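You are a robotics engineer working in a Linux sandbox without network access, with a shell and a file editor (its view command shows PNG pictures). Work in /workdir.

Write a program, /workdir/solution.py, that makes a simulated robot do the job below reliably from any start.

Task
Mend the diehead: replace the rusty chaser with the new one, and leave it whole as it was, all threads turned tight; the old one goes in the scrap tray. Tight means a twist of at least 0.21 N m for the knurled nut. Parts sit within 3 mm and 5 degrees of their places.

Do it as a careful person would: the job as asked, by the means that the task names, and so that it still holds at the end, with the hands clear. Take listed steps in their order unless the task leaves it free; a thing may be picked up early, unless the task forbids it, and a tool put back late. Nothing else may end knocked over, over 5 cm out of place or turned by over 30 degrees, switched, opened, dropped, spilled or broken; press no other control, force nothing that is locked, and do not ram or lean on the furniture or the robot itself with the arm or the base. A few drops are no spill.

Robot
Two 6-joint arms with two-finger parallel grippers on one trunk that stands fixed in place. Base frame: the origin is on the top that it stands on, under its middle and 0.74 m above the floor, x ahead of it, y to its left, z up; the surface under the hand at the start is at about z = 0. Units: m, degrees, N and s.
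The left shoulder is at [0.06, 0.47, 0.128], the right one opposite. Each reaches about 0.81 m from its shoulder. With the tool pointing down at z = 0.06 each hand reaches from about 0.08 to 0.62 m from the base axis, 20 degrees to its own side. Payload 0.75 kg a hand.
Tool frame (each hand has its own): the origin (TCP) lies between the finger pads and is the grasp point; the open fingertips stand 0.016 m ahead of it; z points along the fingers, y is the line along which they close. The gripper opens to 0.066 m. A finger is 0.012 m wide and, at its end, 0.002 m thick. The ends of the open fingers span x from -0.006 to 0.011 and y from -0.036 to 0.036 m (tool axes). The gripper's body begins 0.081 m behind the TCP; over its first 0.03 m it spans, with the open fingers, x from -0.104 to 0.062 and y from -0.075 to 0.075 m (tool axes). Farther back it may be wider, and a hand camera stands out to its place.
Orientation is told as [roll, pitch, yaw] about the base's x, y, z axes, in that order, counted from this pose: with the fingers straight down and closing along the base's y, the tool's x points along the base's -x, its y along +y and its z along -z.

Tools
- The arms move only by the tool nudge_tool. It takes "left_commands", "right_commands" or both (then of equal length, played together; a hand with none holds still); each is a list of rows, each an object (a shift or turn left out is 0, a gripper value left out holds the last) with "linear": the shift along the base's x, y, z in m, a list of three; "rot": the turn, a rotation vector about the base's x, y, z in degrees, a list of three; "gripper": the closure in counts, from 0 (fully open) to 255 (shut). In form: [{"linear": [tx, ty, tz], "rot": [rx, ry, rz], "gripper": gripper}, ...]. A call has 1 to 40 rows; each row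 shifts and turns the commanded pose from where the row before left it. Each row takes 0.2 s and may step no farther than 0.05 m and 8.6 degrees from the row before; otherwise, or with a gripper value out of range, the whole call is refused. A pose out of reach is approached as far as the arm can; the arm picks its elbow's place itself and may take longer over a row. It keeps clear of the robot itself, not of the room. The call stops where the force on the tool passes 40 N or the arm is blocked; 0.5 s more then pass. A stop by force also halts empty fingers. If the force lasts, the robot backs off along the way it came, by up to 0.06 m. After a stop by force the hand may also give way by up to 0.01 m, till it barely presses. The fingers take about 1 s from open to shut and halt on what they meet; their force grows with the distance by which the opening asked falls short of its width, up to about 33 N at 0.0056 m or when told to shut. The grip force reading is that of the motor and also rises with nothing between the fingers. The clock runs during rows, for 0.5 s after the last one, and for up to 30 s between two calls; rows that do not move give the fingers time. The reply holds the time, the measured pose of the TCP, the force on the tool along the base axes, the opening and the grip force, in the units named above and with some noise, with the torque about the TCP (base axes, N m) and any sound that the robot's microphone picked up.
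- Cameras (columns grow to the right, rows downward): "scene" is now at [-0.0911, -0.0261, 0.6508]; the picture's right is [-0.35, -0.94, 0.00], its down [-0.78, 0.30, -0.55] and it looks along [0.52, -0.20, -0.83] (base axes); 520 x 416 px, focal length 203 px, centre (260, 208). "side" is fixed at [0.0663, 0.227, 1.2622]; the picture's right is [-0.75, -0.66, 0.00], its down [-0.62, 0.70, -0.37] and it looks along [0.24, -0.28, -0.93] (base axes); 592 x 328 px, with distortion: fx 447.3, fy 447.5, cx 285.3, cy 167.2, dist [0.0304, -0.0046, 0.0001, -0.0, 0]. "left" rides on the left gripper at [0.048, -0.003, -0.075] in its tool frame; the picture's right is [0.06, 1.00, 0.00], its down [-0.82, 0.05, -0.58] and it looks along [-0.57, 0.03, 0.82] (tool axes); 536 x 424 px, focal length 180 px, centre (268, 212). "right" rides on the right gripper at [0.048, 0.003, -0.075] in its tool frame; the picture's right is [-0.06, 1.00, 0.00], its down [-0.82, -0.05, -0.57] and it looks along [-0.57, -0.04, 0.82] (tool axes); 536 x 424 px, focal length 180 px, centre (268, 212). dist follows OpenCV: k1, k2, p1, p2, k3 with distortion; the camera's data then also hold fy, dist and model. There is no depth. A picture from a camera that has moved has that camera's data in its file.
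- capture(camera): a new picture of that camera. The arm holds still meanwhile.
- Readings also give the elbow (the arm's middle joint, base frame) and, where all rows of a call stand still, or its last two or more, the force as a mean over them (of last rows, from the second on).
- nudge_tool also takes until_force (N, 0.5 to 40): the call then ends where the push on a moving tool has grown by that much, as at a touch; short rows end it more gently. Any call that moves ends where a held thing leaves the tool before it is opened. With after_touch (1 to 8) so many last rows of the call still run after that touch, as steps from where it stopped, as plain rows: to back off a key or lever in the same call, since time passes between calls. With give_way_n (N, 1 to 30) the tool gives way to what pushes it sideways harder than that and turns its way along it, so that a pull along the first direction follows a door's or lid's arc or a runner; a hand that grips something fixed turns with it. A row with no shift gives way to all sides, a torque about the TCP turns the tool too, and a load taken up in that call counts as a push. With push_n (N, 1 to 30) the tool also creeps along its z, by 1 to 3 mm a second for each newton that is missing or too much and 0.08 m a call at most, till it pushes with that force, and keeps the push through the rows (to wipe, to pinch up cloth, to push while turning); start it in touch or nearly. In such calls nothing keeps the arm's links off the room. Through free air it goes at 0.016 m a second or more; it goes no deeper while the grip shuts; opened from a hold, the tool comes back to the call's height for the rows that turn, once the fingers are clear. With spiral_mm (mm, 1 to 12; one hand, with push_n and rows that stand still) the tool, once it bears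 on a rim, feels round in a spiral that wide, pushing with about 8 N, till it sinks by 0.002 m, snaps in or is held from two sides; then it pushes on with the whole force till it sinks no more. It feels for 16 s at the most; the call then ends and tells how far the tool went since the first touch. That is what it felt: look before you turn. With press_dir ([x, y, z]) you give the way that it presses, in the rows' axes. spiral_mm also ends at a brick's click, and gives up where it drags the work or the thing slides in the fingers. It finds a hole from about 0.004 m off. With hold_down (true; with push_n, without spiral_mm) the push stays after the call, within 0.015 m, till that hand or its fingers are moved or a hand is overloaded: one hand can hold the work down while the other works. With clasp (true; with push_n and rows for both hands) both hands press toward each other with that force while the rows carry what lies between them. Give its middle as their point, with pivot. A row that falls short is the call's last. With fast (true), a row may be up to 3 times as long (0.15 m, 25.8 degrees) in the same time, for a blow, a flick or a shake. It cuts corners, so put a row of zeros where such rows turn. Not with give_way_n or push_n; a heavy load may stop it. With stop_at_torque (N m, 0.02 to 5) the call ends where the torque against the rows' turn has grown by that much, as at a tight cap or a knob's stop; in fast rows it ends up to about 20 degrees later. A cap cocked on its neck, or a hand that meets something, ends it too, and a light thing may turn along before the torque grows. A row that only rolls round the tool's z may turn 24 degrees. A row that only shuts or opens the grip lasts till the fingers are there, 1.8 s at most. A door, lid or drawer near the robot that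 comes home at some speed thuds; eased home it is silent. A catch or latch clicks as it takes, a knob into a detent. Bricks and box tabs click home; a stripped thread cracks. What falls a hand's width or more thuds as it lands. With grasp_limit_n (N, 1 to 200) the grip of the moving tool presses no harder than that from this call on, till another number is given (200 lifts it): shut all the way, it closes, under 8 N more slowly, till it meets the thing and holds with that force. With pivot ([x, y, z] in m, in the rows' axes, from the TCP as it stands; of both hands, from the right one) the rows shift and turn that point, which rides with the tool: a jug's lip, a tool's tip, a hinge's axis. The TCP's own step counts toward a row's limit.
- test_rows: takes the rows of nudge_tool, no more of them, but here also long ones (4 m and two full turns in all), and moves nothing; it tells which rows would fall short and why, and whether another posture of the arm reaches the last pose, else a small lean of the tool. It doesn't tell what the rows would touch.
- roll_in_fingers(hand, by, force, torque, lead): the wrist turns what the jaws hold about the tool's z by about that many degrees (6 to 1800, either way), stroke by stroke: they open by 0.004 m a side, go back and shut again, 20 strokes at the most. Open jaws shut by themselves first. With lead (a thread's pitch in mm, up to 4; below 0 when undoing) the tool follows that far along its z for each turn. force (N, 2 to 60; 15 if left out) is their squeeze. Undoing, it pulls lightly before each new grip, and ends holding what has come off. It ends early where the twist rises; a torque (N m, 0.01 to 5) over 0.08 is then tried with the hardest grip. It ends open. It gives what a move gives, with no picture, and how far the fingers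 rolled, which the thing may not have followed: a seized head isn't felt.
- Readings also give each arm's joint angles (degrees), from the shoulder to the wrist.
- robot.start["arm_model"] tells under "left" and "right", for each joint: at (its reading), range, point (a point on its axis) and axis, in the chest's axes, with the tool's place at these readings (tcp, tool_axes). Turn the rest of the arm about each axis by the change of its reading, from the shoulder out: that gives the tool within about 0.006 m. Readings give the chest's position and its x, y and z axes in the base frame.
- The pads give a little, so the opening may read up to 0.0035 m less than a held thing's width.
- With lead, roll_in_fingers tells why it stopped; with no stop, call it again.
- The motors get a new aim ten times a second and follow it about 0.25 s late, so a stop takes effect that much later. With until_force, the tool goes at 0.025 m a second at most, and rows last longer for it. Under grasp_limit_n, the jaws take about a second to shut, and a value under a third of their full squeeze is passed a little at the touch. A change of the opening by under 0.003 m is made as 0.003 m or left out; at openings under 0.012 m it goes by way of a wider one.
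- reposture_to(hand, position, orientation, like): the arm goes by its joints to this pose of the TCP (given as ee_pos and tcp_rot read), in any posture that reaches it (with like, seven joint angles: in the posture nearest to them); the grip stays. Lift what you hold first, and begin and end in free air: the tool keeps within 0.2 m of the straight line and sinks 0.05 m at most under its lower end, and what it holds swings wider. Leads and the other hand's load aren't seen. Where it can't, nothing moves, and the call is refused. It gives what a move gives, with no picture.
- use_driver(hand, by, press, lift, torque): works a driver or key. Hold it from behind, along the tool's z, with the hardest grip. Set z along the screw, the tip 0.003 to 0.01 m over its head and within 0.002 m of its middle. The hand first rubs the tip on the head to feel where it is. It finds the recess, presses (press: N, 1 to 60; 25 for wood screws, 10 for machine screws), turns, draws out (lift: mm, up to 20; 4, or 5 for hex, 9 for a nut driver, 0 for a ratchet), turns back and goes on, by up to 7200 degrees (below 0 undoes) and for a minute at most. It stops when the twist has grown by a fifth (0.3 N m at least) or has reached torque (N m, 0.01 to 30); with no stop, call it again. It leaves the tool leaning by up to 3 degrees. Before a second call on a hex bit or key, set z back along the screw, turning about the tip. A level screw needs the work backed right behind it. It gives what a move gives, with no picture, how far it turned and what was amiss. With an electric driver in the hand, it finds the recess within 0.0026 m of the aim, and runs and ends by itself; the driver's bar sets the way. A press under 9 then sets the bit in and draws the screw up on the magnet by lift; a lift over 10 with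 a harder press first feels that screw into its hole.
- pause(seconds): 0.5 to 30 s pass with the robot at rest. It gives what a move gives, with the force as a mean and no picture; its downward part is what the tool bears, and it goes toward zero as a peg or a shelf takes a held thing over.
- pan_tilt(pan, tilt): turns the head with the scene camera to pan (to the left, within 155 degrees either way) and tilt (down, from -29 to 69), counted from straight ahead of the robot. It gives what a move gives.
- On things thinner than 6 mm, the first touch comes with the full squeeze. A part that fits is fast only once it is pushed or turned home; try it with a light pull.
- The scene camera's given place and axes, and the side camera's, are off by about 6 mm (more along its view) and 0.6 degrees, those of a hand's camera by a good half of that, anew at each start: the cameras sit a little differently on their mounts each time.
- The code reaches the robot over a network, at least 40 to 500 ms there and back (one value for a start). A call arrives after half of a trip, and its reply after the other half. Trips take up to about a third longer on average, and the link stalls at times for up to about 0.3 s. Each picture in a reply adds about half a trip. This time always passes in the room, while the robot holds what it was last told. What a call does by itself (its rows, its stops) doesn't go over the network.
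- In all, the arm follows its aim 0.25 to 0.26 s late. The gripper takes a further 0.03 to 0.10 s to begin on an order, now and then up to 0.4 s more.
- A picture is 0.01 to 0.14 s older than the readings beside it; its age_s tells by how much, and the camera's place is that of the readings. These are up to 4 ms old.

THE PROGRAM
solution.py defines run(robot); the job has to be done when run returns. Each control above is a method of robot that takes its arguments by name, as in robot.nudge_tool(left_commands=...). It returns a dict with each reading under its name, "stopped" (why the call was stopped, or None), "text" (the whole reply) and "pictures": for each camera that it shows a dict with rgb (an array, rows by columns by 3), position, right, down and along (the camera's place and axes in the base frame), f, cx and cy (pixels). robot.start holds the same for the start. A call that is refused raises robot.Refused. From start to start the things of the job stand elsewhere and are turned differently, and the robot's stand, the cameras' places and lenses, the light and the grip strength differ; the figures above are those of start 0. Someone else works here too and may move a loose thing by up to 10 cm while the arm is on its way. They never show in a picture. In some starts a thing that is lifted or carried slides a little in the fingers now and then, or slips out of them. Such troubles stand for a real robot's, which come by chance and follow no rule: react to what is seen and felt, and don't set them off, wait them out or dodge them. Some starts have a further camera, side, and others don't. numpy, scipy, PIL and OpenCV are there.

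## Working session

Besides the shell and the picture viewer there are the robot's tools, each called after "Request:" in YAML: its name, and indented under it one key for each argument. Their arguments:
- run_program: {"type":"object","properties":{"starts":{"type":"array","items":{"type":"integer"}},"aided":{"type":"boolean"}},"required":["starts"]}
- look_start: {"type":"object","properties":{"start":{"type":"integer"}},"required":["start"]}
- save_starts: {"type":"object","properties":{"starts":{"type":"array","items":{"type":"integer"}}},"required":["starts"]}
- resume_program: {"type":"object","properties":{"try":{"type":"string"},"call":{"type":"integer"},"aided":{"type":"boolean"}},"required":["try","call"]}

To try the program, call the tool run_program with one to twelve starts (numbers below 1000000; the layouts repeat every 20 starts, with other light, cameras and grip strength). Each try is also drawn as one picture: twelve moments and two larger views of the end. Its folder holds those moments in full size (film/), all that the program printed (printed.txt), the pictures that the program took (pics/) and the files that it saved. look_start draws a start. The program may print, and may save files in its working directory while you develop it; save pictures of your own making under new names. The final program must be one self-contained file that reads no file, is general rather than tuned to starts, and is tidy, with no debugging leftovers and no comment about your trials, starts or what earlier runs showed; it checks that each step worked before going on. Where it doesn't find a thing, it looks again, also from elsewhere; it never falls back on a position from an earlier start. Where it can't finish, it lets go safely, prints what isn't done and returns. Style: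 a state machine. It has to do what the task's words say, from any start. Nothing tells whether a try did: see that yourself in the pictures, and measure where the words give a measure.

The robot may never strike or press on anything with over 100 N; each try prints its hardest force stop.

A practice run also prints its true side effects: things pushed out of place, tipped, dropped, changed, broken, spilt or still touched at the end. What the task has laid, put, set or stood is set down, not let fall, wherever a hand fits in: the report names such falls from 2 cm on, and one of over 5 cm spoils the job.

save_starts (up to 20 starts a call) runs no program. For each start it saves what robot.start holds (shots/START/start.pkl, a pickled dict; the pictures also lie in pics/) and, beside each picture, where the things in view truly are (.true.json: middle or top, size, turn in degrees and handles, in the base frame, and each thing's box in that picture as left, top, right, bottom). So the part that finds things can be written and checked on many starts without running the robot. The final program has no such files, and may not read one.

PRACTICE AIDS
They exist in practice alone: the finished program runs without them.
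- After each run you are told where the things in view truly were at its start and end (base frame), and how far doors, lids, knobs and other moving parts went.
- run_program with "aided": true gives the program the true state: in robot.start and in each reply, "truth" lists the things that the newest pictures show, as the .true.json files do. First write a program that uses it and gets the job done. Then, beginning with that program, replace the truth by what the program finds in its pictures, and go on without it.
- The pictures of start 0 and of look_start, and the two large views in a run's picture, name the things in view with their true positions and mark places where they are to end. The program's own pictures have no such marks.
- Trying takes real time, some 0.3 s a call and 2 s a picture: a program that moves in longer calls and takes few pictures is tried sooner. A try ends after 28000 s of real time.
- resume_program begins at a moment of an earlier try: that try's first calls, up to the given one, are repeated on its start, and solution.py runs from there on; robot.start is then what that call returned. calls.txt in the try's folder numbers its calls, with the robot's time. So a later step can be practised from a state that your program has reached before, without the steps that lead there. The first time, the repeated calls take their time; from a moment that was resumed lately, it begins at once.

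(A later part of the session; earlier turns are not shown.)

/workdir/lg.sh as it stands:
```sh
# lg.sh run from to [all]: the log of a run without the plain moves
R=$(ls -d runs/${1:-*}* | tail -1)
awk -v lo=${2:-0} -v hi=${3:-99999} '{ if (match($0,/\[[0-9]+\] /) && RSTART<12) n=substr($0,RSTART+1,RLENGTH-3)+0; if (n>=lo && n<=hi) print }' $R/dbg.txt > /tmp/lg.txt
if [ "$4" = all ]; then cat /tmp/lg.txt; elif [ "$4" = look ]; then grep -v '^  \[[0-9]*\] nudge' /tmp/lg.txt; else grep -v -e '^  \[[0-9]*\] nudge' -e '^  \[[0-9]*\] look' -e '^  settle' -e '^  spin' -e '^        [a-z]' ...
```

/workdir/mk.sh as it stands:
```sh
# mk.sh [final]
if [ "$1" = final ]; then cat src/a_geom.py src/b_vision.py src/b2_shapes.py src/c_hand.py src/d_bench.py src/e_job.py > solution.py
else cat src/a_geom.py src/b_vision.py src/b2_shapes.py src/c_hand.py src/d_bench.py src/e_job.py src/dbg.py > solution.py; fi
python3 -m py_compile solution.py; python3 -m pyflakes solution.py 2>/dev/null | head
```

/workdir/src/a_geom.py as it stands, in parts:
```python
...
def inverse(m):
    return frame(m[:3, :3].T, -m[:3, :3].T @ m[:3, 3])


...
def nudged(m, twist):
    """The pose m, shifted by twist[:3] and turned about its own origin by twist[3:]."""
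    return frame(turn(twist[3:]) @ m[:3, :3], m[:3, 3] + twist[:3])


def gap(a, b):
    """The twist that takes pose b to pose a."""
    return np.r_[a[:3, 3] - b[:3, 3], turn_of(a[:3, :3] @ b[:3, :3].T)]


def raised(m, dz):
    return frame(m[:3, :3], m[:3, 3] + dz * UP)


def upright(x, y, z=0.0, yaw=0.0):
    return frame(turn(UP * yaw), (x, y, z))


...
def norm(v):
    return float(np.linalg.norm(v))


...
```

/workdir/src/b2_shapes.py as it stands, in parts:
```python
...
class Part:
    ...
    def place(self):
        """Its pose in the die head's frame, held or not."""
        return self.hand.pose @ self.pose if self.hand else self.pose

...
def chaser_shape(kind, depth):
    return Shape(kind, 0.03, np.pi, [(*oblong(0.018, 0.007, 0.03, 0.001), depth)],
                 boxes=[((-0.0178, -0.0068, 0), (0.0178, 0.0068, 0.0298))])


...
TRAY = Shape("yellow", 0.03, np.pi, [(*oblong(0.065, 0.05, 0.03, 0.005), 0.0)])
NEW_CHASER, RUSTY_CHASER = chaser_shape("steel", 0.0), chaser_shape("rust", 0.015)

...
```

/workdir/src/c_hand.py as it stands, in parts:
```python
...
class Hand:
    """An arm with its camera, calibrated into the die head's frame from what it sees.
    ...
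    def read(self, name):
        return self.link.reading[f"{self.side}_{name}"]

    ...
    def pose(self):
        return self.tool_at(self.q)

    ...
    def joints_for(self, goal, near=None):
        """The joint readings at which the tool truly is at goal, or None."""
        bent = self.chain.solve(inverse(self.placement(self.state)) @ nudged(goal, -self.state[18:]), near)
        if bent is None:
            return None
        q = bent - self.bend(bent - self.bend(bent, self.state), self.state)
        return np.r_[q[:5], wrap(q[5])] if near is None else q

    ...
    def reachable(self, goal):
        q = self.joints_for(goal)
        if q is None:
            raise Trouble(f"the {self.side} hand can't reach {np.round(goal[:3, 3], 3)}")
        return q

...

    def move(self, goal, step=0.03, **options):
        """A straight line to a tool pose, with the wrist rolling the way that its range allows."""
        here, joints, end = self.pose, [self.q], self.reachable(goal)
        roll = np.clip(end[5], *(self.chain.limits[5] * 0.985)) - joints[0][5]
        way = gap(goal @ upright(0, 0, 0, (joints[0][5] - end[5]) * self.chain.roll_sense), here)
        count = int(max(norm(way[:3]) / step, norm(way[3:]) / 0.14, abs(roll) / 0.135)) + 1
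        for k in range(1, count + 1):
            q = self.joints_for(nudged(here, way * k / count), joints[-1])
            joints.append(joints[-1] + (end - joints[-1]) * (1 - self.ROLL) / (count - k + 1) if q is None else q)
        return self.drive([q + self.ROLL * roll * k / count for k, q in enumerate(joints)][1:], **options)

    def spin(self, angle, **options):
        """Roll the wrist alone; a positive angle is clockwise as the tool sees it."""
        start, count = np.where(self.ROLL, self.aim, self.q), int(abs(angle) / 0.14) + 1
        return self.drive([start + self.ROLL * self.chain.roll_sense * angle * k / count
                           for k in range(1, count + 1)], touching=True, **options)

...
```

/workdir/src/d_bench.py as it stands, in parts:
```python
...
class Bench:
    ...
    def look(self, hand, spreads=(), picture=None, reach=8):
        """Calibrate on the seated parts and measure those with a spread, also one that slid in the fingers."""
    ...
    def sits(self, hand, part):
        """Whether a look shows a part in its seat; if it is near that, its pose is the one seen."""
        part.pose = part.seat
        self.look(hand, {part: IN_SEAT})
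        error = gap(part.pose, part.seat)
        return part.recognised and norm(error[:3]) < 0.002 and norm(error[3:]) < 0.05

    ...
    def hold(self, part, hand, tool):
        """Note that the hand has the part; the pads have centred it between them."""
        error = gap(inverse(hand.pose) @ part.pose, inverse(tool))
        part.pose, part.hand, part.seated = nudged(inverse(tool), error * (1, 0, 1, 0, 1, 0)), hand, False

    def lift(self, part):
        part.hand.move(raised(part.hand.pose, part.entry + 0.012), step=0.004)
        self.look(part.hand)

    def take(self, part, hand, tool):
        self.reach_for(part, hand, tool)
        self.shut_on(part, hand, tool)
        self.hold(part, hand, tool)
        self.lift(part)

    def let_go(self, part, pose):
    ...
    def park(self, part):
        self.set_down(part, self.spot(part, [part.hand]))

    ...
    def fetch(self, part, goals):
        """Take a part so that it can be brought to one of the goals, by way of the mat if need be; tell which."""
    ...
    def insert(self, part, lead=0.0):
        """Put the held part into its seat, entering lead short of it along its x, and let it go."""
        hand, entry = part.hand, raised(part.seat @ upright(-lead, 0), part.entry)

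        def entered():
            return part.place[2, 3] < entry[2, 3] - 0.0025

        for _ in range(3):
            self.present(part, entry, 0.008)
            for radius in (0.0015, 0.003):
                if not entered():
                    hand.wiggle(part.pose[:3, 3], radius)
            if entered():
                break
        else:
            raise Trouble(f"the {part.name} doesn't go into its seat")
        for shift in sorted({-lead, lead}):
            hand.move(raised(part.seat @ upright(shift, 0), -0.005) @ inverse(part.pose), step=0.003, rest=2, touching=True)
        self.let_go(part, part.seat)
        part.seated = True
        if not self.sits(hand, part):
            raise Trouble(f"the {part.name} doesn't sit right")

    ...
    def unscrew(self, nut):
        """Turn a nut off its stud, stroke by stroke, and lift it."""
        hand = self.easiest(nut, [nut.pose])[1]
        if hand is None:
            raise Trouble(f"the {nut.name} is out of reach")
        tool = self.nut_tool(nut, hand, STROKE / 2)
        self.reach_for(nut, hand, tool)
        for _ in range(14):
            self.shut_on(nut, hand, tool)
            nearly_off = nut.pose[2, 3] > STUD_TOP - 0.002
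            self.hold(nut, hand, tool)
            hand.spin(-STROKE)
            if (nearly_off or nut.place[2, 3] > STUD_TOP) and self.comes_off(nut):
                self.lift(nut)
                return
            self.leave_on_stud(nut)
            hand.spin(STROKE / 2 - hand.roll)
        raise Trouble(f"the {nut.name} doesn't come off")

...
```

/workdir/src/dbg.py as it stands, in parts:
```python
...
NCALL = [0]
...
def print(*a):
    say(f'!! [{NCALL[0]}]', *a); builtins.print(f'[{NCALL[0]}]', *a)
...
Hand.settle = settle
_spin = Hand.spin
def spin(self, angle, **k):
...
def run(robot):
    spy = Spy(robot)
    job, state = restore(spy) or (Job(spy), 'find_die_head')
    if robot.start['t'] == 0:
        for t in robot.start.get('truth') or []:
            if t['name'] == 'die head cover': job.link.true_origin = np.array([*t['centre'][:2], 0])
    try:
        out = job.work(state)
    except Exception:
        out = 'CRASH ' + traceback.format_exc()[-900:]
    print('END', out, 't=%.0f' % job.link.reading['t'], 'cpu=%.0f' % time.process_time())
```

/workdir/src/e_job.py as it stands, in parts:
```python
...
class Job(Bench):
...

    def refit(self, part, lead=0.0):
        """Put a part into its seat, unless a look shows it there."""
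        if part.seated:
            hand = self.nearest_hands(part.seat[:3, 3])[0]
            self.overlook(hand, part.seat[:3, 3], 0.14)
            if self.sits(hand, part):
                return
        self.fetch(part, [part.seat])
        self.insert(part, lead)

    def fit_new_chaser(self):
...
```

View /workdir/v/a.png

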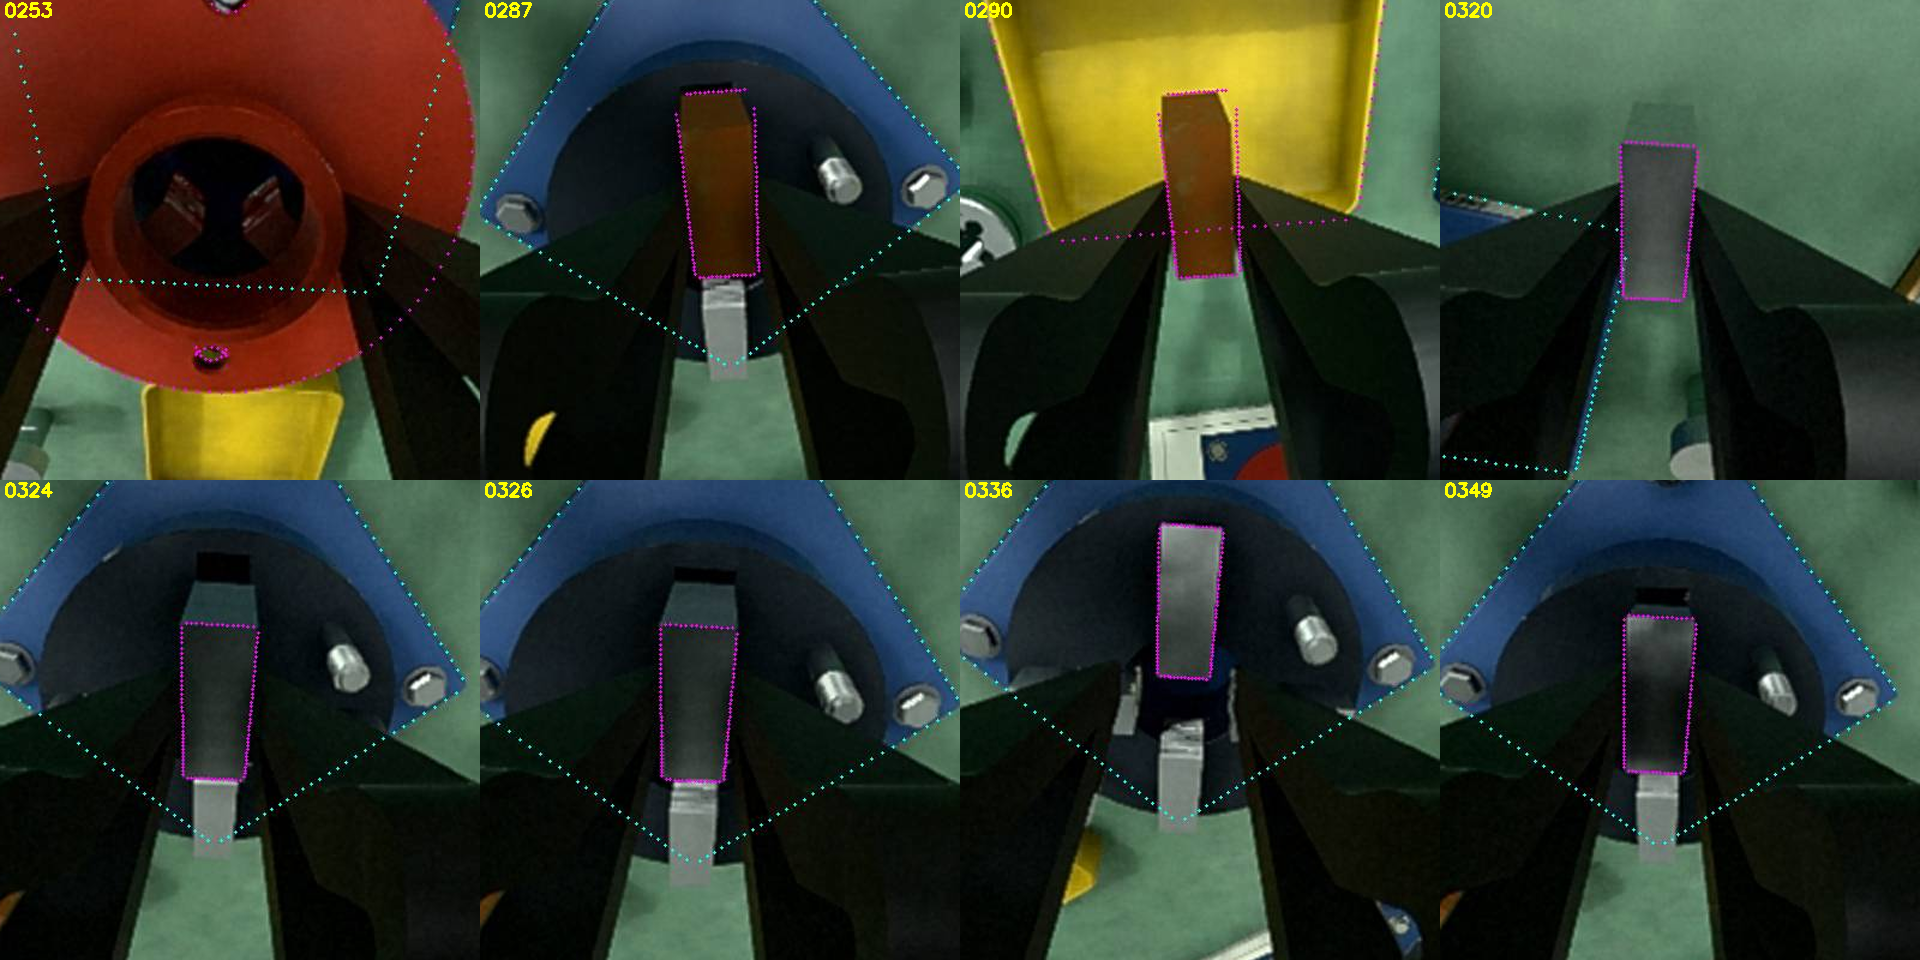

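```bash
cd /workdir && for r in runs/0[01]*; do n=$(grep -c 'T die head cover' $r/dbg.txt 2>/dev/null); [ "${n:-0}" -gt 0 ] && echo $r $(grep 'T die head cover' $r/dbg.txt | awk '{gsub(/[\[\]]/," "); print $7"/"$NF}' | tr '\n' ' ' | cut -c1-330); done; grep -n 'held' runs/021*/dbg.txt | cut -c1-130 | head -12
```

```text
runs/004_start0 70./0 71./1 71./0 71./0
runs/011_start0 70./0 70./0 70./0 70./0 70./0
runs/012_start0 70./0 70./0 71./0 73./0 83./1 95./1 122./0 11./0
runs/013_start0 70./0 70./0 71./0 72./0 78./0 99./1 121./1 11./0
runs/017_start0 11./0 11./0 11./0 11./0 11./0 11./0 11./0 11./0
runs/018_start0 71./0 71./1 72./0 71./0 71./0 71./0 71./1 71./0
56:       held pipe guide slide [-0.9  0.1  0.2] [-0.  -0.9 -0. ] | err [-0. -1.  0.] Tyaw -90.0 Ttilt 1
62:       held pipe guide slide [-0.4  0.  -0.1] [-0.  -0.3 -0. ] | err [-0.  1.  0.] Tyaw -90.0 Ttilt 0
190:       held left nut slide [-0.1  0.1  0.1] [0.  0.1 0. ] | err [-0.  0. -1.] Tyaw 32.0 Ttilt 1
196:       held left nut slide [-0.1  0.   0.2] [0.  0.1 0. ] | err [0. 0. 0.] Tyaw -13.0 Ttilt 1
338:       held right nut slide [ 0.1 -0.1 -0.4] [0.  0.4 0. ] | err [-0. -0.  0.] Tyaw 35.0 Ttilt 2
343:       held right nut slide [ 0.1  0.2 -0.4] [ 0.   0.5 -0. ] | err [ 0. -1. -0.] Tyaw -10.0 Ttilt 1
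371:       held cover slide [-0.7 -0.   0.5] [-0.1 -5.1  0.3] | err [ 0.  0. -0.] Tyaw -91.0 Ttilt 4
377:       held cover slide [-1.2 -0.1  0. ] [-0.  -5.1  0. ] | err [-0. -0.  1.] Tyaw -91.0 Ttilt 5
417:       held rusty chaser slide [ 3.4  0.3 -6. ] [ 0.1 -3.7  0. ] | err [-3.  4.  6.] Tyaw 135.0 Ttilt 3
422:       held rusty chaser slide [-0.4  0.3  0.4] [ 0.1 -0.3 -0.1] | err [-4.  1.  6.] Tyaw 178.0 Ttilt 5
425:       held rusty chaser slide [-0.2  0.4 -0.2] [ 0.1 -0.2 -0.1] | err [-4.  1.  6.] Tyaw 178.0 Ttilt 5
466:       held new chaser slide [ 0.6 -0.2 -0.2] [-0.  -0.1  0.2] | err [-1. -0.  1.] Tyaw -169.0 Ttilt 1
```

```bash
cd /workdir && python3 - <<'E'
s=open('src/c_hand.py').read()
a=s.index('    def move(self'); b=s.index('    def spin(self')
s=s[:a]+'''    def line(self, here, q, goal, step):
        """Joint angles along a straight line of the tool, with the wrist rolling the way that its range allows."""
        joints, end = [q], self.reachable(goal)
        roll = np.clip(end[5], *(self.chain.limits[5] * 0.985)) - q[5]
        way = gap(goal @ upright(0, 0, 0, (q[5] - end[5]) * self.chain.roll_sense), here)
        count = int(max(norm(way[:3]) / step, norm(way[3:]) / 0.14, abs(roll) / 0.135)) + 1
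        for k in range(1, count + 1):
            q = self.joints_for(nudged(here, way * k / count), joints[-1])
            joints.append(joints[-1] + (end - joints[-1]) * (1 - self.ROLL) / (count - k + 1) if q is None else q)
        return [q + self.ROLL * roll * k / count for k, q in enumerate(joints)][1:]

    def move(self, *goals, step=0.03, **options):
        """Go straight from one tool pose to the next."""
        joints = [self.q]
        for here, goal in zip((self.pose, *goals), goals):
            joints += self.line(here, joints[-1], goal, step)
        return self.drive(joints[1:], **options)

'''+s[b:]
open('src/c_hand.py','w').write(s)

s=open('src/b2_shapes.py').read()
s=s.replace('chaser_shape("rust", 0.015)','chaser_shape("rust", 0.03)')
open('src/b2_shapes.py','w').write(s)

s=open('src/d_bench.py').read()
s=s.replace('''    def lift(self, part):
        part.hand.move(raised(part.hand.pose, part.entry + 0.012), step=0.004)
        self.look(part.hand)
''','''    def lift(self, part, height):
        """Raise the held part straight up by that much, though the arm sags under it."""
        hand, goal = part.hand, raised(part.hand.pose, height)
        for _ in range(3):
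            if hand.pose[2, 3] < goal[2, 3] - 0.005:
                hand.move(goal, step=0.004)
        self.look(hand)
''')
s=s.replace('''        self.hold(part, hand, tool)
        self.lift(part)
''','''        self.hold(part, hand, tool)
        self.lift(part, part.entry + 0.012)
''')
s=s.replace("                self.lift(nut)\n","                self.lift(nut, 0.012)\n")
s=s.replace('''        for shift in sorted({-lead, lead}):
            hand.move(raised(part.seat @ upright(shift, 0), -0.005) @ inverse(part.pose), step=0.003, rest=2, touching=True)
''','''        for push in (2 * lead, 3 * lead, 4 * lead):
            against = part.seat @ upright(push, 0) @ inverse(part.pose)
            hand.move(raised(against, part.entry - 0.007), raised(against, -0.005), step=0.002, rest=2, touching=True)
            if part.place[2, 3] < part.seat[2, 3] + 0.002:
                break
''')
s=s.replace('''    def refit(''','''    def refit(''')
open('src/d_bench.py','w').write(s)

s=open('src/e_job.py').read()
s=s.replace('''            if self.sits(hand, part):
                return
''','''            if self.sits(hand, part):
                return
            self.fetch(part, [part.pose])
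            self.park(part)
''')
open('src/e_job.py','w').write(s)

s=open('src/dbg.py').read()
s=s.replace('''_spin = Hand.spin''','''DRIVES = []
_drive = Hand.drive
def drive(self, joints, **k):
    q0, a0 = self.q, self.aim.copy()
    try: return _drive(self, joints, **k)
    finally: DRIVES.append(dict(n=NCALL[0], side=self.side, q0=q0, a0=a0, joints=np.array(joints), q1=self.q, a1=self.aim.copy(), k=k, w=self.read('width'), g=self.read('gripper_force'), F=self.read('contact_force'), stopped=self.link.reading['stopped']))
Hand.drive = drive
_spin = Hand.spin''')
s=s.replace("    print('END'","    pickle.dump(DRIVES, open('drives.pkl', 'wb'))\n    print('END'")
open('src/dbg.py','w').write(s)
E
sh mk.sh
```

```text
(no output)
```

Request:
run_program:
  starts: [5,0,7]
  aided: true

```text
start 5: the program ran to its end; ended at 1632 s after 781 calls; force stops 0; side effects: none; picture: runs/022_start5/film.png
truly, at the start (base frame, m): chaser middle [0.331, 0.009, 0.045], turned -45.0 degrees; chaser middle [0.331, 0.057, 0.045], turned 45.0 degrees; new chaser middle [0.202, 0.105, 0.015], turned -168.0 degrees; die head cover middle [0.307, 0.033, 0.07], turned -90.0 degrees; pipe guide middle [0.307, 0.033, 0.077], turned -90.0 degrees; knurled nut middle [0.307, 0.078, 0.086], turned -90.0 degrees; knurled nut middle [0.307, -0.012, 0.086], turned -90.0 degrees; rusty chaser middle [0.283, 0.057, 0.045], turned 135.0 degrees; scrap tray top [0.318, -0.148, 0.004], turned -92.0 degrees; stop rod middle [0.374, 0.25, 0.059], turned -90.0 degrees; taper shank middle [0.287, 0.29, 0.047], turned -90.0 degrees; scrap tray middle [0.318, -0.148, 0.015], turned -92.0 degrees; planet pin middle [0.2, 0.235, 0.036], turned -90.0 degrees; planet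 pin middle [0.2, 0.282, 0.036], turned -90.0 degrees; sun gear spindle middle [0.374, 0.33, 0.058], turned -90.0 degrees; planet pin middle [0.2, 0.329, 0.036], turned -90.0 degrees
truly, at the end (base frame, m): chaser middle [0.331, 0.009, 0.045], turned -45.0 degrees; chaser middle [0.331, 0.057, 0.045], turned 45.0 degrees; new chaser middle [0.283, 0.058, 0.045], turned 135.0 degrees; chaser middle [0.283, 0.009, 0.045], turned -135.0 degrees; die head cover middle [0.307, 0.033, 0.07], turned -90.0 degrees; pipe guide middle [0.307, 0.032, 0.077], turned -90.0 degrees; knurled nut middle [0.307, 0.078, 0.086], turned 175.0 degrees; knurled nut middle [0.307, -0.012, 0.086], turned -12.0 degrees; rusty chaser middle [0.322, -0.149, 0.019], turned 179.0 degrees; scrap tray top [0.319, -0.148, 0.004], turned -92.0 degrees; blue ringed tap middle [0.287, -0.344, 0.064], turned -90.0 degrees; red ringed tap middle [0.222, -0.344, 0.054], turned -90.0 degrees; planet pin middle [0.2, 0.329, 0.036], turned -90.0 degrees; taper shank middle [0.287, 0.29, 0.047], turned -90.0 degrees; yellow ringed tap middle [0.352, -0.344, 0.049], turned -90.0 degrees; rod buffer middle [0.2, 0.382, 0.023], turned -90.0 degrees
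[326] fit_new_chaser: the new chaser doesn't sit right
[379] fit_new_chaser: the new chaser doesn't sit right
[431] fit_new_chaser: the new chaser doesn't sit right
[781] END finished t=1632 cpu=29

start 0: the program ran to its end; ended at 825 s after 450 calls; force stops 0; side effects: none; picture: runs/022_start0/film.png
truly, at the start (base frame, m): chaser middle [0.381, -0.091, 0.045], turned -45.0 degrees; chaser middle [0.381, -0.043, 0.045], turned 45.0 degrees; new chaser middle [0.265, -0.078, 0.015], turned -21.0 degrees; die head cover middle [0.357, -0.067, 0.07], turned -90.0 degrees; pipe guide middle [0.357, -0.067, 0.077], turned -90.0 degrees; knurled nut middle [0.357, -0.022, 0.086], turned -90.0 degrees; knurled nut middle [0.357, -0.112, 0.086], turned -90.0 degrees; scrap tray top [0.405, -0.219, 0.004], turned 15.0 degrees; stop rod middle [0.424, 0.15, 0.059], turned -90.0 degrees; taper shank middle [0.337, 0.19, 0.047], turned -90.0 degrees; planet pin middle [0.25, 0.135, 0.036], turned -90.0 degrees; planet pin middle [0.25, 0.182, 0.036], turned -90.0 degrees; sun gear spindle middle [0.424, 0.23, 0.058], turned -90.0 degrees; scrap tray middle [0.405, -0.219, 0.015], turned 15.0 degrees; planet pin middle [0.25, 0.229, 0.036], turned -90.0 degrees; blue banded die middle [0.27, -0.36, 0.011], turned -90.0 degrees
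truly, at the end (base frame, m): chaser middle [0.381, -0.091, 0.045], turned -45.0 degrees; chaser middle [0.381, -0.043, 0.045], turned 45.0 degrees; new chaser middle [0.333, -0.043, 0.045], turned 135.0 degrees; chaser middle [0.333, -0.091, 0.045], turned -135.0 degrees; die head cover middle [0.046, -0.158, 0.011], turned -90.0 degrees; pipe guide middle [0.248, -0.201, 0.014], turned -90.0 degrees; knurled nut middle [0.16, -0.16, 0.02], turned 33.0 degrees; knurled nut middle [0.173, -0.251, 0.02], turned 37.0 degrees; rusty chaser middle [0.403, -0.218, 0.019], turned 14.0 degrees; scrap tray top [0.405, -0.219, 0.004], turned 15.0 degrees; carrier plate middle [0.377, 0.383, 0.022], turned -90.0 degrees; gear kit board middle [0.362, 0.368, 0.014], turned -90.0 degrees; sun gear spindle middle [0.424, 0.23, 0.058], turned -90.0 degrees; tapping head leaflet middle [0.666, 0.368, 0.133], turned -90.0 degrees; red ringed tap middle [0.272, -0.444, 0.054], turned -90.0 degrees; blue ringed tap middle [0.337, -0.444, 0.064], turned -90.0 degrees
[327] fit_new_chaser: the new chaser doesn't sit right
[342] fit_new_chaser: the right hand was stopped: stopped in row 8 (right hand): the held thing left the tool; the commanded pose is now the measured one
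[361] find_teeth: the new chaser isn't where it was
[369] find_teeth: the new chaser isn't where it was
[395] find_teeth: the fingers didn't close on the new chaser
[418] fit_new_chaser: the fingers didn't close on the new chaser
[428] fit_new_chaser: the fingers didn't close on the new chaser
[439] fit_new_chaser: the fingers didn't close on the new chaser
[450] fit_new_chaser: the fingers didn't close on the new chaser
[450] END fit_new_chaser t=825 cpu=21

start 7: the program ran to its end; ended at 843 s after 454 calls; force stops 6, the hardest at 42 N; side effects: th rod tipped; th rod was pushed out of place; th board is still touched; picture: runs/022_start7/film.png
truly, at the start (base frame, m): chaser middle [0.381, 0.009, 0.045], turned -45.0 degrees; chaser middle [0.381, 0.057, 0.045], turned 45.0 degrees; new chaser middle [0.253, 0.143, 0.015], turned -32.0 degrees; die head cover middle [0.357, 0.033, 0.07], turned -90.0 degrees; pipe guide middle [0.357, 0.033, 0.077], turned -90.0 degrees; knurled nut middle [0.357, 0.078, 0.086], turned -90.0 degrees; knurled nut middle [0.357, -0.012, 0.086], turned -90.0 degrees; scrap tray top [0.229, -0.139, 0.004], turned -81.0 degrees; planet pin middle [0.25, 0.235, 0.036], turned -90.0 degrees; stop rod middle [0.424, 0.25, 0.059], turned -90.0 degrees; taper shank middle [0.337, 0.29, 0.047], turned -90.0 degrees; planet pin middle [0.25, 0.282, 0.036], turned -90.0 degrees; planet pin middle [0.25, 0.329, 0.036], turned -90.0 degrees; scrap tray middle [0.229, -0.139, 0.015], turned -81.0 degrees; sun gear spindle middle [0.424, 0.33, 0.058], turned -90.0 degrees; red banded die middle [0.345, -0.26, 0.007], turned -90.0 degrees
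truly, at the end (base frame, m): chaser middle [0.381, 0.009, 0.045], turned -45.0 degrees; chaser middle [0.381, 0.057, 0.045], turned 45.0 degrees; new chaser middle [0.253, 0.143, 0.015], turned -32.0 degrees; chaser middle [0.333, 0.009, 0.045], turned -135.0 degrees; die head cover middle [0.093, 0.264, 0.011], turned -90.0 degrees; pipe guide middle [0.156, 0.159, 0.014], turned -90.0 degrees; knurled nut middle [0.337, 0.154, 0.02], turned -10.0 degrees; knurled nut middle [0.378, -0.168, 0.02], turned -8.0 degrees; rusty chaser middle [0.229, -0.14, 0.019], turned 98.0 degrees; scrap tray top [0.229, -0.139, 0.004], turned -81.0 degrees; stop rod middle [0.422, 0.28, 0.038], turned -126.0 degrees; sun gear spindle middle [0.424, 0.331, 0.058], turned -93.0 degrees; taper shank middle [0.338, 0.29, 0.047], turned -90.0 degrees; planet pin middle [0.251, 0.235, 0.036], turned -90.0 degrees; planet pin middle [0.251, 0.282, 0.036], turned -90.0 degrees; red ringed tap middle [0.272, -0.344, 0.054], turned -90.0 degrees
[38] remove_guide: the pipe guide isn't where it was
[43] remove_guide: the pipe guide isn't where it was
[343] find_teeth: the left hand was stopped: stopped in row 2 (left hand): the force on the tool passed its limit at 40 N (the readings are from after the stop); the commanded pose is now the measured one
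[365] find_teeth: the left hand was stopped: stopped in row 2 (left hand): the force on the tool passed its limit at 40 N (the readings are from after the stop); the commanded pose is now the measured one
[386] find_teeth: the left hand was stopped: stopped in row 2 (left hand): the force on the tool passed its limit at 42 N (the readings are from after the stop); the commanded pose is now the measured one
[409] find_teeth: the left hand was stopped: stopped in row 2 (left hand): the force on the tool passed its limit at 40 N (the readings are from after the stop); the commanded pose is now the measured one
[432] find_teeth: the left hand was stopped: stopped in row 2 (left hand): the force on the tool passed its limit at 40 N (the readings are from after the stop); the commanded pose is now the measured one
[454] find_teeth: the left hand was stopped: stopped in row 2 (left hand): the force on the tool passed its limit at 40 N (the readings are from after the stop); the commanded pose is now the measured one
[454] END find_teeth t=843 cpu=20
```

```bash
cd /workdir && W=150 sh lg.sh 022_start5 308 380 look | grep -v '^  \[[0-9]*\] look'; echo; W=200 sh lg.sh 022_start5 318 326 all | grep nudge
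```

```text
  * [308] hold new chaser left [ 2.6  0.  35.1] [0.2 0. ] w=0.0131 g=32.8 q=[ 68.  17. 106.  -1.  59.  80.]
       held new chaser slide [ 0.1 -0.  -0. ] [-0.  -0.2  0.2] | err [-1. -0. -0.] Tyaw -168.0 Ttilt 0
       held new chaser slide [0.2 0.1 0.6] [ 0.   0.1 -0. ] | err [-0.  0.  0.] Tyaw 136.0 Ttilt 0
       held new chaser slide [-0.2 -0.1 -4.1] [-0.  -2.9 -0. ] | err [-0.  0.  5.] Tyaw 135.0 Ttilt 0
  settle 3 [-0.4  0.2 -0.9] [-0.  -0.   0.4]
  * [321] dip [-24.1  23.8  39.7][-0.6  0.7][-0.3, 1.7, -1.0]
  * let_go new chaser [ 0.2 -0.1  0.6] [-0.4 -0.3 -0.1] [0.6, 0.0, 9.6]
        new chaser [-24.4  24.6  32.3] [0.1 0. ] yaw 134.8 | err [-0.  1.  2.] Tyaw 135.0 Ttilt 0
  * [326] sits new chaser False
!! [326] fit_new_chaser: the new chaser doesn't sit right
CK 326 fit_new_chaser t=739.6 cpu=15
        new chaser [-24.5  25.5  33.4] [0.4 0.5] yaw 134.9 | err [-0.  2.  3.] Tyaw 135.0 Ttilt 0
  * [329] sits new chaser False
        new chaser [-24.5  25.5  33.4] [0.4 0.5] yaw 134.9 | err [-0.  2.  3.] Tyaw 135.0 Ttilt 0
  settle 1 [ 1.6  0.9 -1. ] [0.2 0.1 0.1]
        new chaser [-24.5  25.5  33.4] [0.4 0.5] yaw 134.9 | err [-0.  2.  3.] Tyaw 135.0 Ttilt 0
  settle 0 [-0.2 -0.9  0.7] [0.  0.1 0.1]
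  * [337] hold new chaser left [ 2.9  0.  35.2] [0.2 0. ] w=0.0131 g=33.0 q=[61. 28. 81. -1. 73. 16.]
       held new chaser slide [-0.9  0.  -0.3] [ 0.  -1.5 -0.2] | err [0. 0. 3.] Tyaw 135.0 Ttilt 1
  * [341] spot new chaser base [192. 140.] yaw 134
       held new chaser slide [-0.9  0.   1.7] [-0.  -0.5  0. ] | err [-0.  0.  1.] Tyaw 135.0 Ttilt 1
  settle 0 [ 0.4 -0.6 -0.7] [ 0.   0.  -0.3]
  * let_go new chaser [0.  0.  0.9] [-0.2 -0.3 -0. ] [-1.9, 3.5, 18.0]
        new chaser [-109.1  112.6    0. ]  yaw 134.7 | err [-0. -0.  0.] Tyaw 135.0 Ttilt 0
        new chaser [-109.   112.6    0. ]  yaw 134.6 | err [-0. -0.  0.] Tyaw 135.0 Ttilt 0
  settle 2 [ 1.8 -0.3  2.4] [ 0.1  0.1 -0.2]
        new chaser [-109.1  112.8    0. ]  yaw 134.7 | err [-0. -0.  0.] Tyaw 135.0 Ttilt 0
  settle 3 [-0.5  0.3 -0.7] [ 0.4  0.  -0.1]
  * [362] hold new chaser left [ 1.9  0.  34.1] [0.3 0. ] w=0.0131 g=32.7 q=[ 67.  11. 115.  -2.  56.  22.]
       held new chaser slide [-0.2  0.1  0.4] [ 0.  -0.7  0. ] | err [-0.  0. -0.] Tyaw 135.0 Ttilt 0
       held new chaser slide [0.  0.1 0.5] [ 0.  -0.1 -0.2] | err [ 0. -1.  1.] Tyaw 135.0 Ttilt 0
       held new chaser slide [-0.2  0.1 -0.7] [ 0.  -1.2 -0.1] | err [-0. -0.  1.] Tyaw 135.0 Ttilt 1
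  settle 2 [0.3 0.4 0.3] [0.1 0.3 0.3]
  * [374] dip [-23.5  24.3  38.4][-0.9  1.1][-0.8, 2.1, -0.3]
  * let_go new chaser [ 0.7 -0.5  0.8] [-0.5 -0.6 -0. ] [-0.2, 0.8, 8.3]
        new chaser [-24.5  24.7  32.6] [ 0.4 -0.3] yaw 134.8 | err [-0.  1.  3.] Tyaw 135.0 Ttilt 0
  * [379] sits new chaser False
!! [379] fit_new_chaser: the new chaser doesn't sit right
CK 379 fit_new_chaser t=816.4 cpu=17

  [318] nudge 2  t=726.5 l [0.2897, 0.0602, 0.0824] [1.9, 1.1, -45.3] F[0.6, -1.7, -2.9] M[-0.1, -0.08, 0.01] w=0.0131 g=32.6
  [319] nudge 2  t=727.8 l [0.2897, 0.059, 0.084] [1.9, 0.9, -44.7] F[0.5, -0.2, -2.3] M[-0.11, 0.01, 0.01] w=0.0131 g=33.4
  [320] nudge 2  t=729.0 l [0.2899, 0.0587, 0.084] [1.8, 0.7, -44.7] F[-0.3, -0.6, -1.6] M[0.05, 0.0, 0.0] w=0.0131 g=33.0
  [321] nudge 8  t=731.5 l [0.2893, 0.0593, 0.0747] [2.0, 1.9, -44.7] F[-0.3, 1.7, -1.0] M[-0.04, -0.06, -0.02] w=0.0131 g=33.8
  [322] nudge 12  t=734.9 l [0.289, 0.06, 0.0655] [1.8, 0.7, -45.3] F[0.6, 0.0, 9.6] M[0.28, 0.22, 0.02] w=0.0131 g=32.8
  [323] nudge 1  t=736.0 l [0.289, 0.06, 0.0655] [1.8, 0.8, -45.3] F[0.3, -0.7, -1.2] M[-0.05, -0.1, -0.03] w=0.0131 g=33.1
  [324] nudge 1  t=737.3 l [0.2887, 0.0597, 0.0654] [1.7, 0.8, -45.3] F[-0.2, 0.3, -2.2] M[-0.04, -0.07, 0.03] w=0.0262 g=0.0
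  [325] nudge 7  t=739.6 l [0.2883, 0.0605, 0.0953] [1.7, 0.7, -45.2] F[0.6, 0.2, -2.2] M[-0.11, -0.02, -0.03] w=0.0262 g=0.1
```

```bash
cd /workdir && W=150 sh lg.sh 022_start0 308 396 look | grep -v '^  \[[0-9]*\] look'; echo; W=200 sh lg.sh 022_start7 325 345 all | cut -c1-160;  W=200 sh lg.sh 022_start7 33 48 look | cut -c1-160
```

```text
        new chaser [-92.1 -11.1   0. ]  yaw -20.6 | err [-0. -0.  0.] Tyaw -21.0 Ttilt 0
  settle 1 [-0.8 -0.3 -0.6] [-0.5  0.3 -0.2]
  * [311] hold new chaser right [ 4.1  0.  34.2] [-0.2  0. ] w=0.0132 g=33.0 q=[ 62.  24.  95.   3.  61. -96.]
       held new chaser slide [ 0.1 -0.  -0.3] [-0.  -0.1  0.1] | err [-0.  0.  0.] Tyaw -21.0 Ttilt 1
       held new chaser slide [ 0.9  0.  -0.7] [0. 1. 0.] | err [-0. -0.  2.] Tyaw 135.0 Ttilt 1
       held new chaser slide [ 0.9  0.  -0.9] [0.  0.8 0. ] | err [-1.  1.  2.] Tyaw 135.0 Ttilt 1
  settle 1 [ 0.4  0.5 -0.8] [ 0.1 -0.2 -0.1]
  * [322] dip [-23.9  23.1  38.9][-0.2 -0.6][-2.9, -2.7, -0.9]
  * let_go new chaser [0.2 0.2 0.2] [-0.2 -0.2 -0. ] [-0.1, -3.2, 8.8]
        new chaser [-24.7  25.1  32.9] [ 0.5 -0.2] yaw 134.8 | err [-1.  1.  3.] Tyaw 135.0 Ttilt 0
  * [327] sits new chaser False
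!! [327] fit_new_chaser: the new chaser doesn't sit right
CK 327 fit_new_chaser t=650.2 cpu=15
        new chaser [-24.3  23.   34.4] [-0.9 -1.1] yaw 134.9 | err [-0. -1.  4.] Tyaw 135.0 Ttilt 0
  * [330] sits new chaser False
        new chaser [-24.3  23.   34.4] [-0.9 -1.1] yaw 134.9 | err [-0. -1.  4.] Tyaw 135.0 Ttilt 0
  settle 1 [ 0.4 -1.1 -0.1] [-0.  -0.3  0.2]
        new chaser [-24.3  23.   34.4] [-0.9 -1.1] yaw 134.9 | err [-0. -1.  4.] Tyaw 135.0 Ttilt 0
  settle 3 [-0.   0.3  0.7] [ 0.   0.2 -0.6]
  * [341] hold new chaser right [ 2.6  0.  35.4] [0.2 0. ] w=0.0132 g=33.0 q=[ 56.  32.  74.   3.  72. 104.]
  STOP [342] stopped in row 8 (right hand): the held thing left the tool; the commanded pose is now the measured one [-0.3, 0.8, -2.5] [0.07, -0.08, -
!! [342] fit_new_chaser: the right hand was stopped: stopped in row 8 (right hand): the held thing left the tool; the commanded pose is now the measur
        new chaser [ 64.2 189.5  -0. ]  yaw -180.0 | err [ 88. 166. -30.] Tyaw 135.0 Ttilt 0
  * [348] locate new chaser
CK 348 fit_new_chaser t=685.9 cpu=16
CK 348 find_teeth t=685.9 cpu=16
        new chaser [ 80.1 188.4   0. ]  yaw 179.6 | err [104. 164. -30.] Tyaw 135.0 Ttilt 0
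  * [352] end_shine 80.78070831298828
        new chaser [ 62.9 186.1   0. ]  yaw -179.3 | err [ 87. 162. -30.] Tyaw 135.0 Ttilt 0
  * [357] end_shine 85.58472442626953
        new chaser [ 34.3 185.    0. ]  yaw -179.9 | err [ 58. 161. -30.] Tyaw 135.0 Ttilt 0
        new chaser [ 87.9 185.3   0. ]  yaw 180.0 | err [112. 161. -30.] Tyaw 135.0 Ttilt 0
        new chaser [ 64.5 185.3   0. ]  yaw -179.5 | err [ 88. 161. -30.] Tyaw 135.0 Ttilt 0
!! [361] find_teeth: the new chaser isn't where it was
        new chaser [210.9 297.2  -0. ]  yaw -89.3 | err [235. 273. -30.] Tyaw 135.0 Ttilt 0
  * [366] locate new chaser
CK 366 find_teeth t=713.0 cpu=17
        new chaser [216.9 279.2  -0. ]  yaw -73.1 | err [241. 255. -30.] Tyaw 135.0 Ttilt 0
        new chaser [218.9 318.7  -0. ]  yaw -90.3 | err [243. 295. -30.] Tyaw 135.0 Ttilt 0
        new chaser [212.8 297.8  -0. ]  yaw -85.2 | err [237. 274. -30.] Tyaw 135.0 Ttilt 0
!! [369] find_teeth: the new chaser isn't where it was
        new chaser [ 37.4 202.7   0. ]  yaw -85.4 | err [ 61. 179. -30.] Tyaw 135.0 Ttilt 0
        new chaser [ 45.5 232.   -0. ]  yaw -107.6 | err [ 70. 208. -30.] Tyaw 135.0 Ttilt 0
        new chaser [135.9 488.4   0. ]  yaw -90.4 | err [160. 464. -30.] Tyaw 135.0 Ttilt 0
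  * [376] locate new chaser
CK 376 find_teeth t=728.8 cpu=18
        new chaser [140.4 469.8   0. ]  yaw -86.9 | err [164. 446. -30.] Tyaw 135.0 Ttilt 0
  * [380] end_shine 198.4788818359375
        new chaser [141.4 448.8   0. ]  yaw -91.3 | err [165. 425. -30.] Tyaw 135.0 Ttilt 0
  * [385] end_shine 173.37908935546875
        new chaser [140.1 425.4   0. ]  yaw -89.7 | err [164. 401. -30.] Tyaw 135.0 Ttilt 0
  settle 1 [-0.1 -1.3  0.1] [-0.1 -0.  -0. ]
        new chaser [140.1 424.7   0. ]  yaw -89.6 | err [164. 401. -30.] Tyaw 135.0 Ttilt 0
  settle 1 [ 0.2  0.7 -0.7] [-0.2 -0.  -0.2]
!! [395] find_teeth: the fingers didn't close on the new chaser

  [325] nudge 3  t=660.0 l [0.4627, 0.22, 0.1126] [-1.0, 1.9, -177.8] F[-0.7, 0.6, 1.6] M[0.08, 0.05, -0.02] w=0.0659 g=0.2
  [326] look l [106. 188. 112.] d [ 0.4 -0.1 -0.3] [-0.1 -0.   0.1] diehe:35/37 newch:85/100
        new chaser [ 80.  187.5   0. ]  yaw 179.8 | err [184.  78.   0.] Tyaw -32.0 Ttilt 0
  * [327] end_shine 101.54635620117188
  [328] nudge 2  t=661.8 l [0.4619, 0.2206, 0.1383] [-1.3, 1.4, -177.6] F[0.0, -1.1, -0.8] M[-0.08, -0.11, -0.02] w=0.0659 g=0.1
  [329] nudge 25  t=667.5 l [0.3984, 0.2165, 0.1414] [1.6, -1.0, 1.8] F[3.0, -3.2, -0.1] M[0.04, 0.04, 0.05] w=0.0659 g=0.1
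  [330] nudge 3  t=668.8 l [0.3967, 0.2181, 0.1109] [1.0, -1.6, 1.7] F[0.0, -0.5, 1.2] M[0.1, 0.04, -0.01] w=0.0659 g=0.1
  [331] look l [ 39. 186. 111.] d [-0.  -0.2 -0.2] [-0.1  0.   0. ] diehe:43/46 newch:82/100
        new chaser [ 62.7 186.7   0. ]  yaw -179.2 | err [167.  77.   0.] Tyaw -32.0 Ttilt 0
  * [332] end_shine 102.49019622802734
  [333] nudge 2  t=670.6 l [0.3959, 0.219, 0.1388] [1.2, -1.4, 1.6] F[1.4, -1.2, -2.0] M[-0.08, -0.08, -0.01] w=0.0659 g=0.2
  [334] nudge 2  t=671.7 l [0.4245, 0.2208, 0.1406] [1.2, -1.6, 2.4] F[-3.5, 2.5, -0.1] M[-0.08, -0.06, 0.05] w=0.026 g=0.0
  [335] nudge 5  t=673.5 l [0.4226, 0.2158, 0.0718] [0.9, -1.4, 2.4] F[0.3, -1.3, 1.2] M[0.07, 0.09, 0.0] w=0.026 g=0.0
  [336] look l [ 65. 184.  71.] d [ 0.2 -0.3 -0.3] [-0.1 -0.   0. ] diehe:35/35 newch:63/100
        new chaser [ 64.2 186.    0. ]  yaw -179.9 | err [168.  76.   0.] Tyaw -32.0 Ttilt 0
  [337] nudge 2  t=675.0 l [0.4255, 0.2185, 0.0601] [1.4, -1.4, 1.7] F[-0.2, -1.0, 0.4] M[0.06, 0.08, 0.0] w=0.026 g=0.0
  settle 1 [ 1.1  0.7 -0.6] [ 0.2 -0.  -0. ]
  [338] nudge 6  t=676.9 l [0.4248, 0.218, 0.0412] [1.2, -1.5, 1.8] F[-3.2, 3.1, 15.5] M[0.37, 0.35, -0.02] w=0.0266 g=1.8
  [339] look l [ 68. 186.  40.] d [ 0.4 -0.3 -0.4] [-0.1 -0.   0. ] diehe:25/25 newch:84/100
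        new chaser [ 66.3 186.    0. ]  yaw -179.0 | err [170.  76.   0.] Tyaw -32.0 Ttilt 0
  [340] nudge 2  t=678.4 l [0.425, 0.2179, 0.0411] [1.1, -1.6, 2.3] F[-10.3, 8.3, 20.3] M[0.41, 0.43, -0.03] w=0.027 g=3.2
  [341] nudge 2  t=679.5 l [0.4251, 0.2177, 0.0411] [1.1, -1.7, 2.7] F[-14.5, 8.9, 26.2] M[0.62, 0.58, 0.05] w=0.0276 g=4.9
  [342] nudge 2  t=680.6 l [0.4252, 0.2177, 0.0411] [0.9, -1.5, 2.7] F[-17.9, 11.5, 32.4] M[0.74, 0.64, 0.13] w=0.0277 g=5.7
  [343] nudge 2  t=681.6 l [0.4252, 0.2185, 0.0413] [1.1, -1.5, 2.7] F[-1.3, 0.9, 6.9] M[0.08, 0.05, -0.02] w=0.026 g=0.6
  STOP [343] stopped in row 2 (left hand): the force on the tool passed its limit at 40 N (the readings are from after the stop); the commanded pose is now the 
!! [343] find_teeth: the left hand was stopped: stopped in row 2 (left hand): the force on the tool passed its limit at 40 N (the readings are from after the st
CK 343 find_teeth t=681.6 cpu=16
  [344] nudge 5  t=683.3 l [0.4246, 0.2196, 0.1374] [1.4, -1.3, 3.0] F[-0.2, -1.2, -1.9] M[-0.06, -0.08, 0.01] w=0.026 g=0.1
  [345] nudge 25  t=689.0 l [0.4608, 0.2209, 0.142] [-2.2, 1.2, -176.9] F[-2.0, 0.5, 0.1] M[0.05, 0.08, 0.04] w=0.0659 g=0.0
  [35] look l [  0.  -1. 132.] d [0.4 0.2 0.3] [-0.   0.1  0. ] diehe:50/86 cover:70/72 leftn:40/40 right:38/40 pipeg:75/86
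        pipe guide [ 0. -0. 63.]  yaw -0.0 | err [ 0. -0.  0.] Tyaw -90.0 Ttilt 0
  settle 1 [1.5 1.2 0.3] [ 0.4  0.1 -0.1]
  [38] look l [ -1.  -1. 101.] d [ 0.4  0.2 -0. ] [0.1 0.  0. ] diehe:39/70 cover:67/69 leftn:40/40 right:39/40 pipeg:46/86
        pipe guide [-0. -0. 63.]  yaw 0.0 | err [-0. -0.  0.] Tyaw -90.0 Ttilt 0
!! [38] remove_guide: the pipe guide isn't where it was
CK 38 remove_guide t=89.7 cpu=6
  [40] look l [ -1.  -1. 132.] d [0.3 0.  0.1] [0. 0. 0.] diehe:50/85 cover:70/71 leftn:40/40 right:39/40 pipeg:81/86
        pipe guide [ 0. -0. 63.]  yaw -0.0 | err [ 0. -0.  0.] Tyaw -90.0 Ttilt 0
  settle 1 [ 0.5 -0.4  1.3] [-0.1 -0.2 -0.1]
  [43] look l [  0.  -2. 101.] d [0.2 0.2 0.2] [0. 0. 0.] diehe:40/68 cover:66/68 leftn:40/40 right:40/40 pipeg:44/86
        pipe guide [ 0. -0. 63.]  yaw 0.0 | err [ 0. -0.  0.] Tyaw -90.0 Ttilt 0
!! [43] remove_guide: the pipe guide isn't where it was
CK 43 remove_guide t=94.8 cpu=6
  [45] look l [  0.   2. 129.] d [0.1 0.3 0.1] [0.  0.1 0. ] diehe:50/84 cover:70/71 leftn:40/40 right:39/40 pipeg:72/86
        pipe guide [-0. -0. 63.]  yaw 0.0 | err [-0. -0.  0.] Tyaw -90.0 Ttilt 0
  settle 1 [0.8 0.4 0.6] [ 0.1 -0.   0.1]
  [48] look l [  0.  -1. 100.] d [ 0.2  0.1 -0. ] [0.1 0.  0. ] diehe:40/69 cover:66/68 leftn:40/40 right:39/40 pipeg:51/86
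        pipe guide [-0. -0. 63.]  yaw 0.0 | err [-0. -0.  0.] Tyaw -90.0 Ttilt 0
  settle 0 [ 0.  -0.3  0.8] [-0.4 -0.1 -0.1]
```

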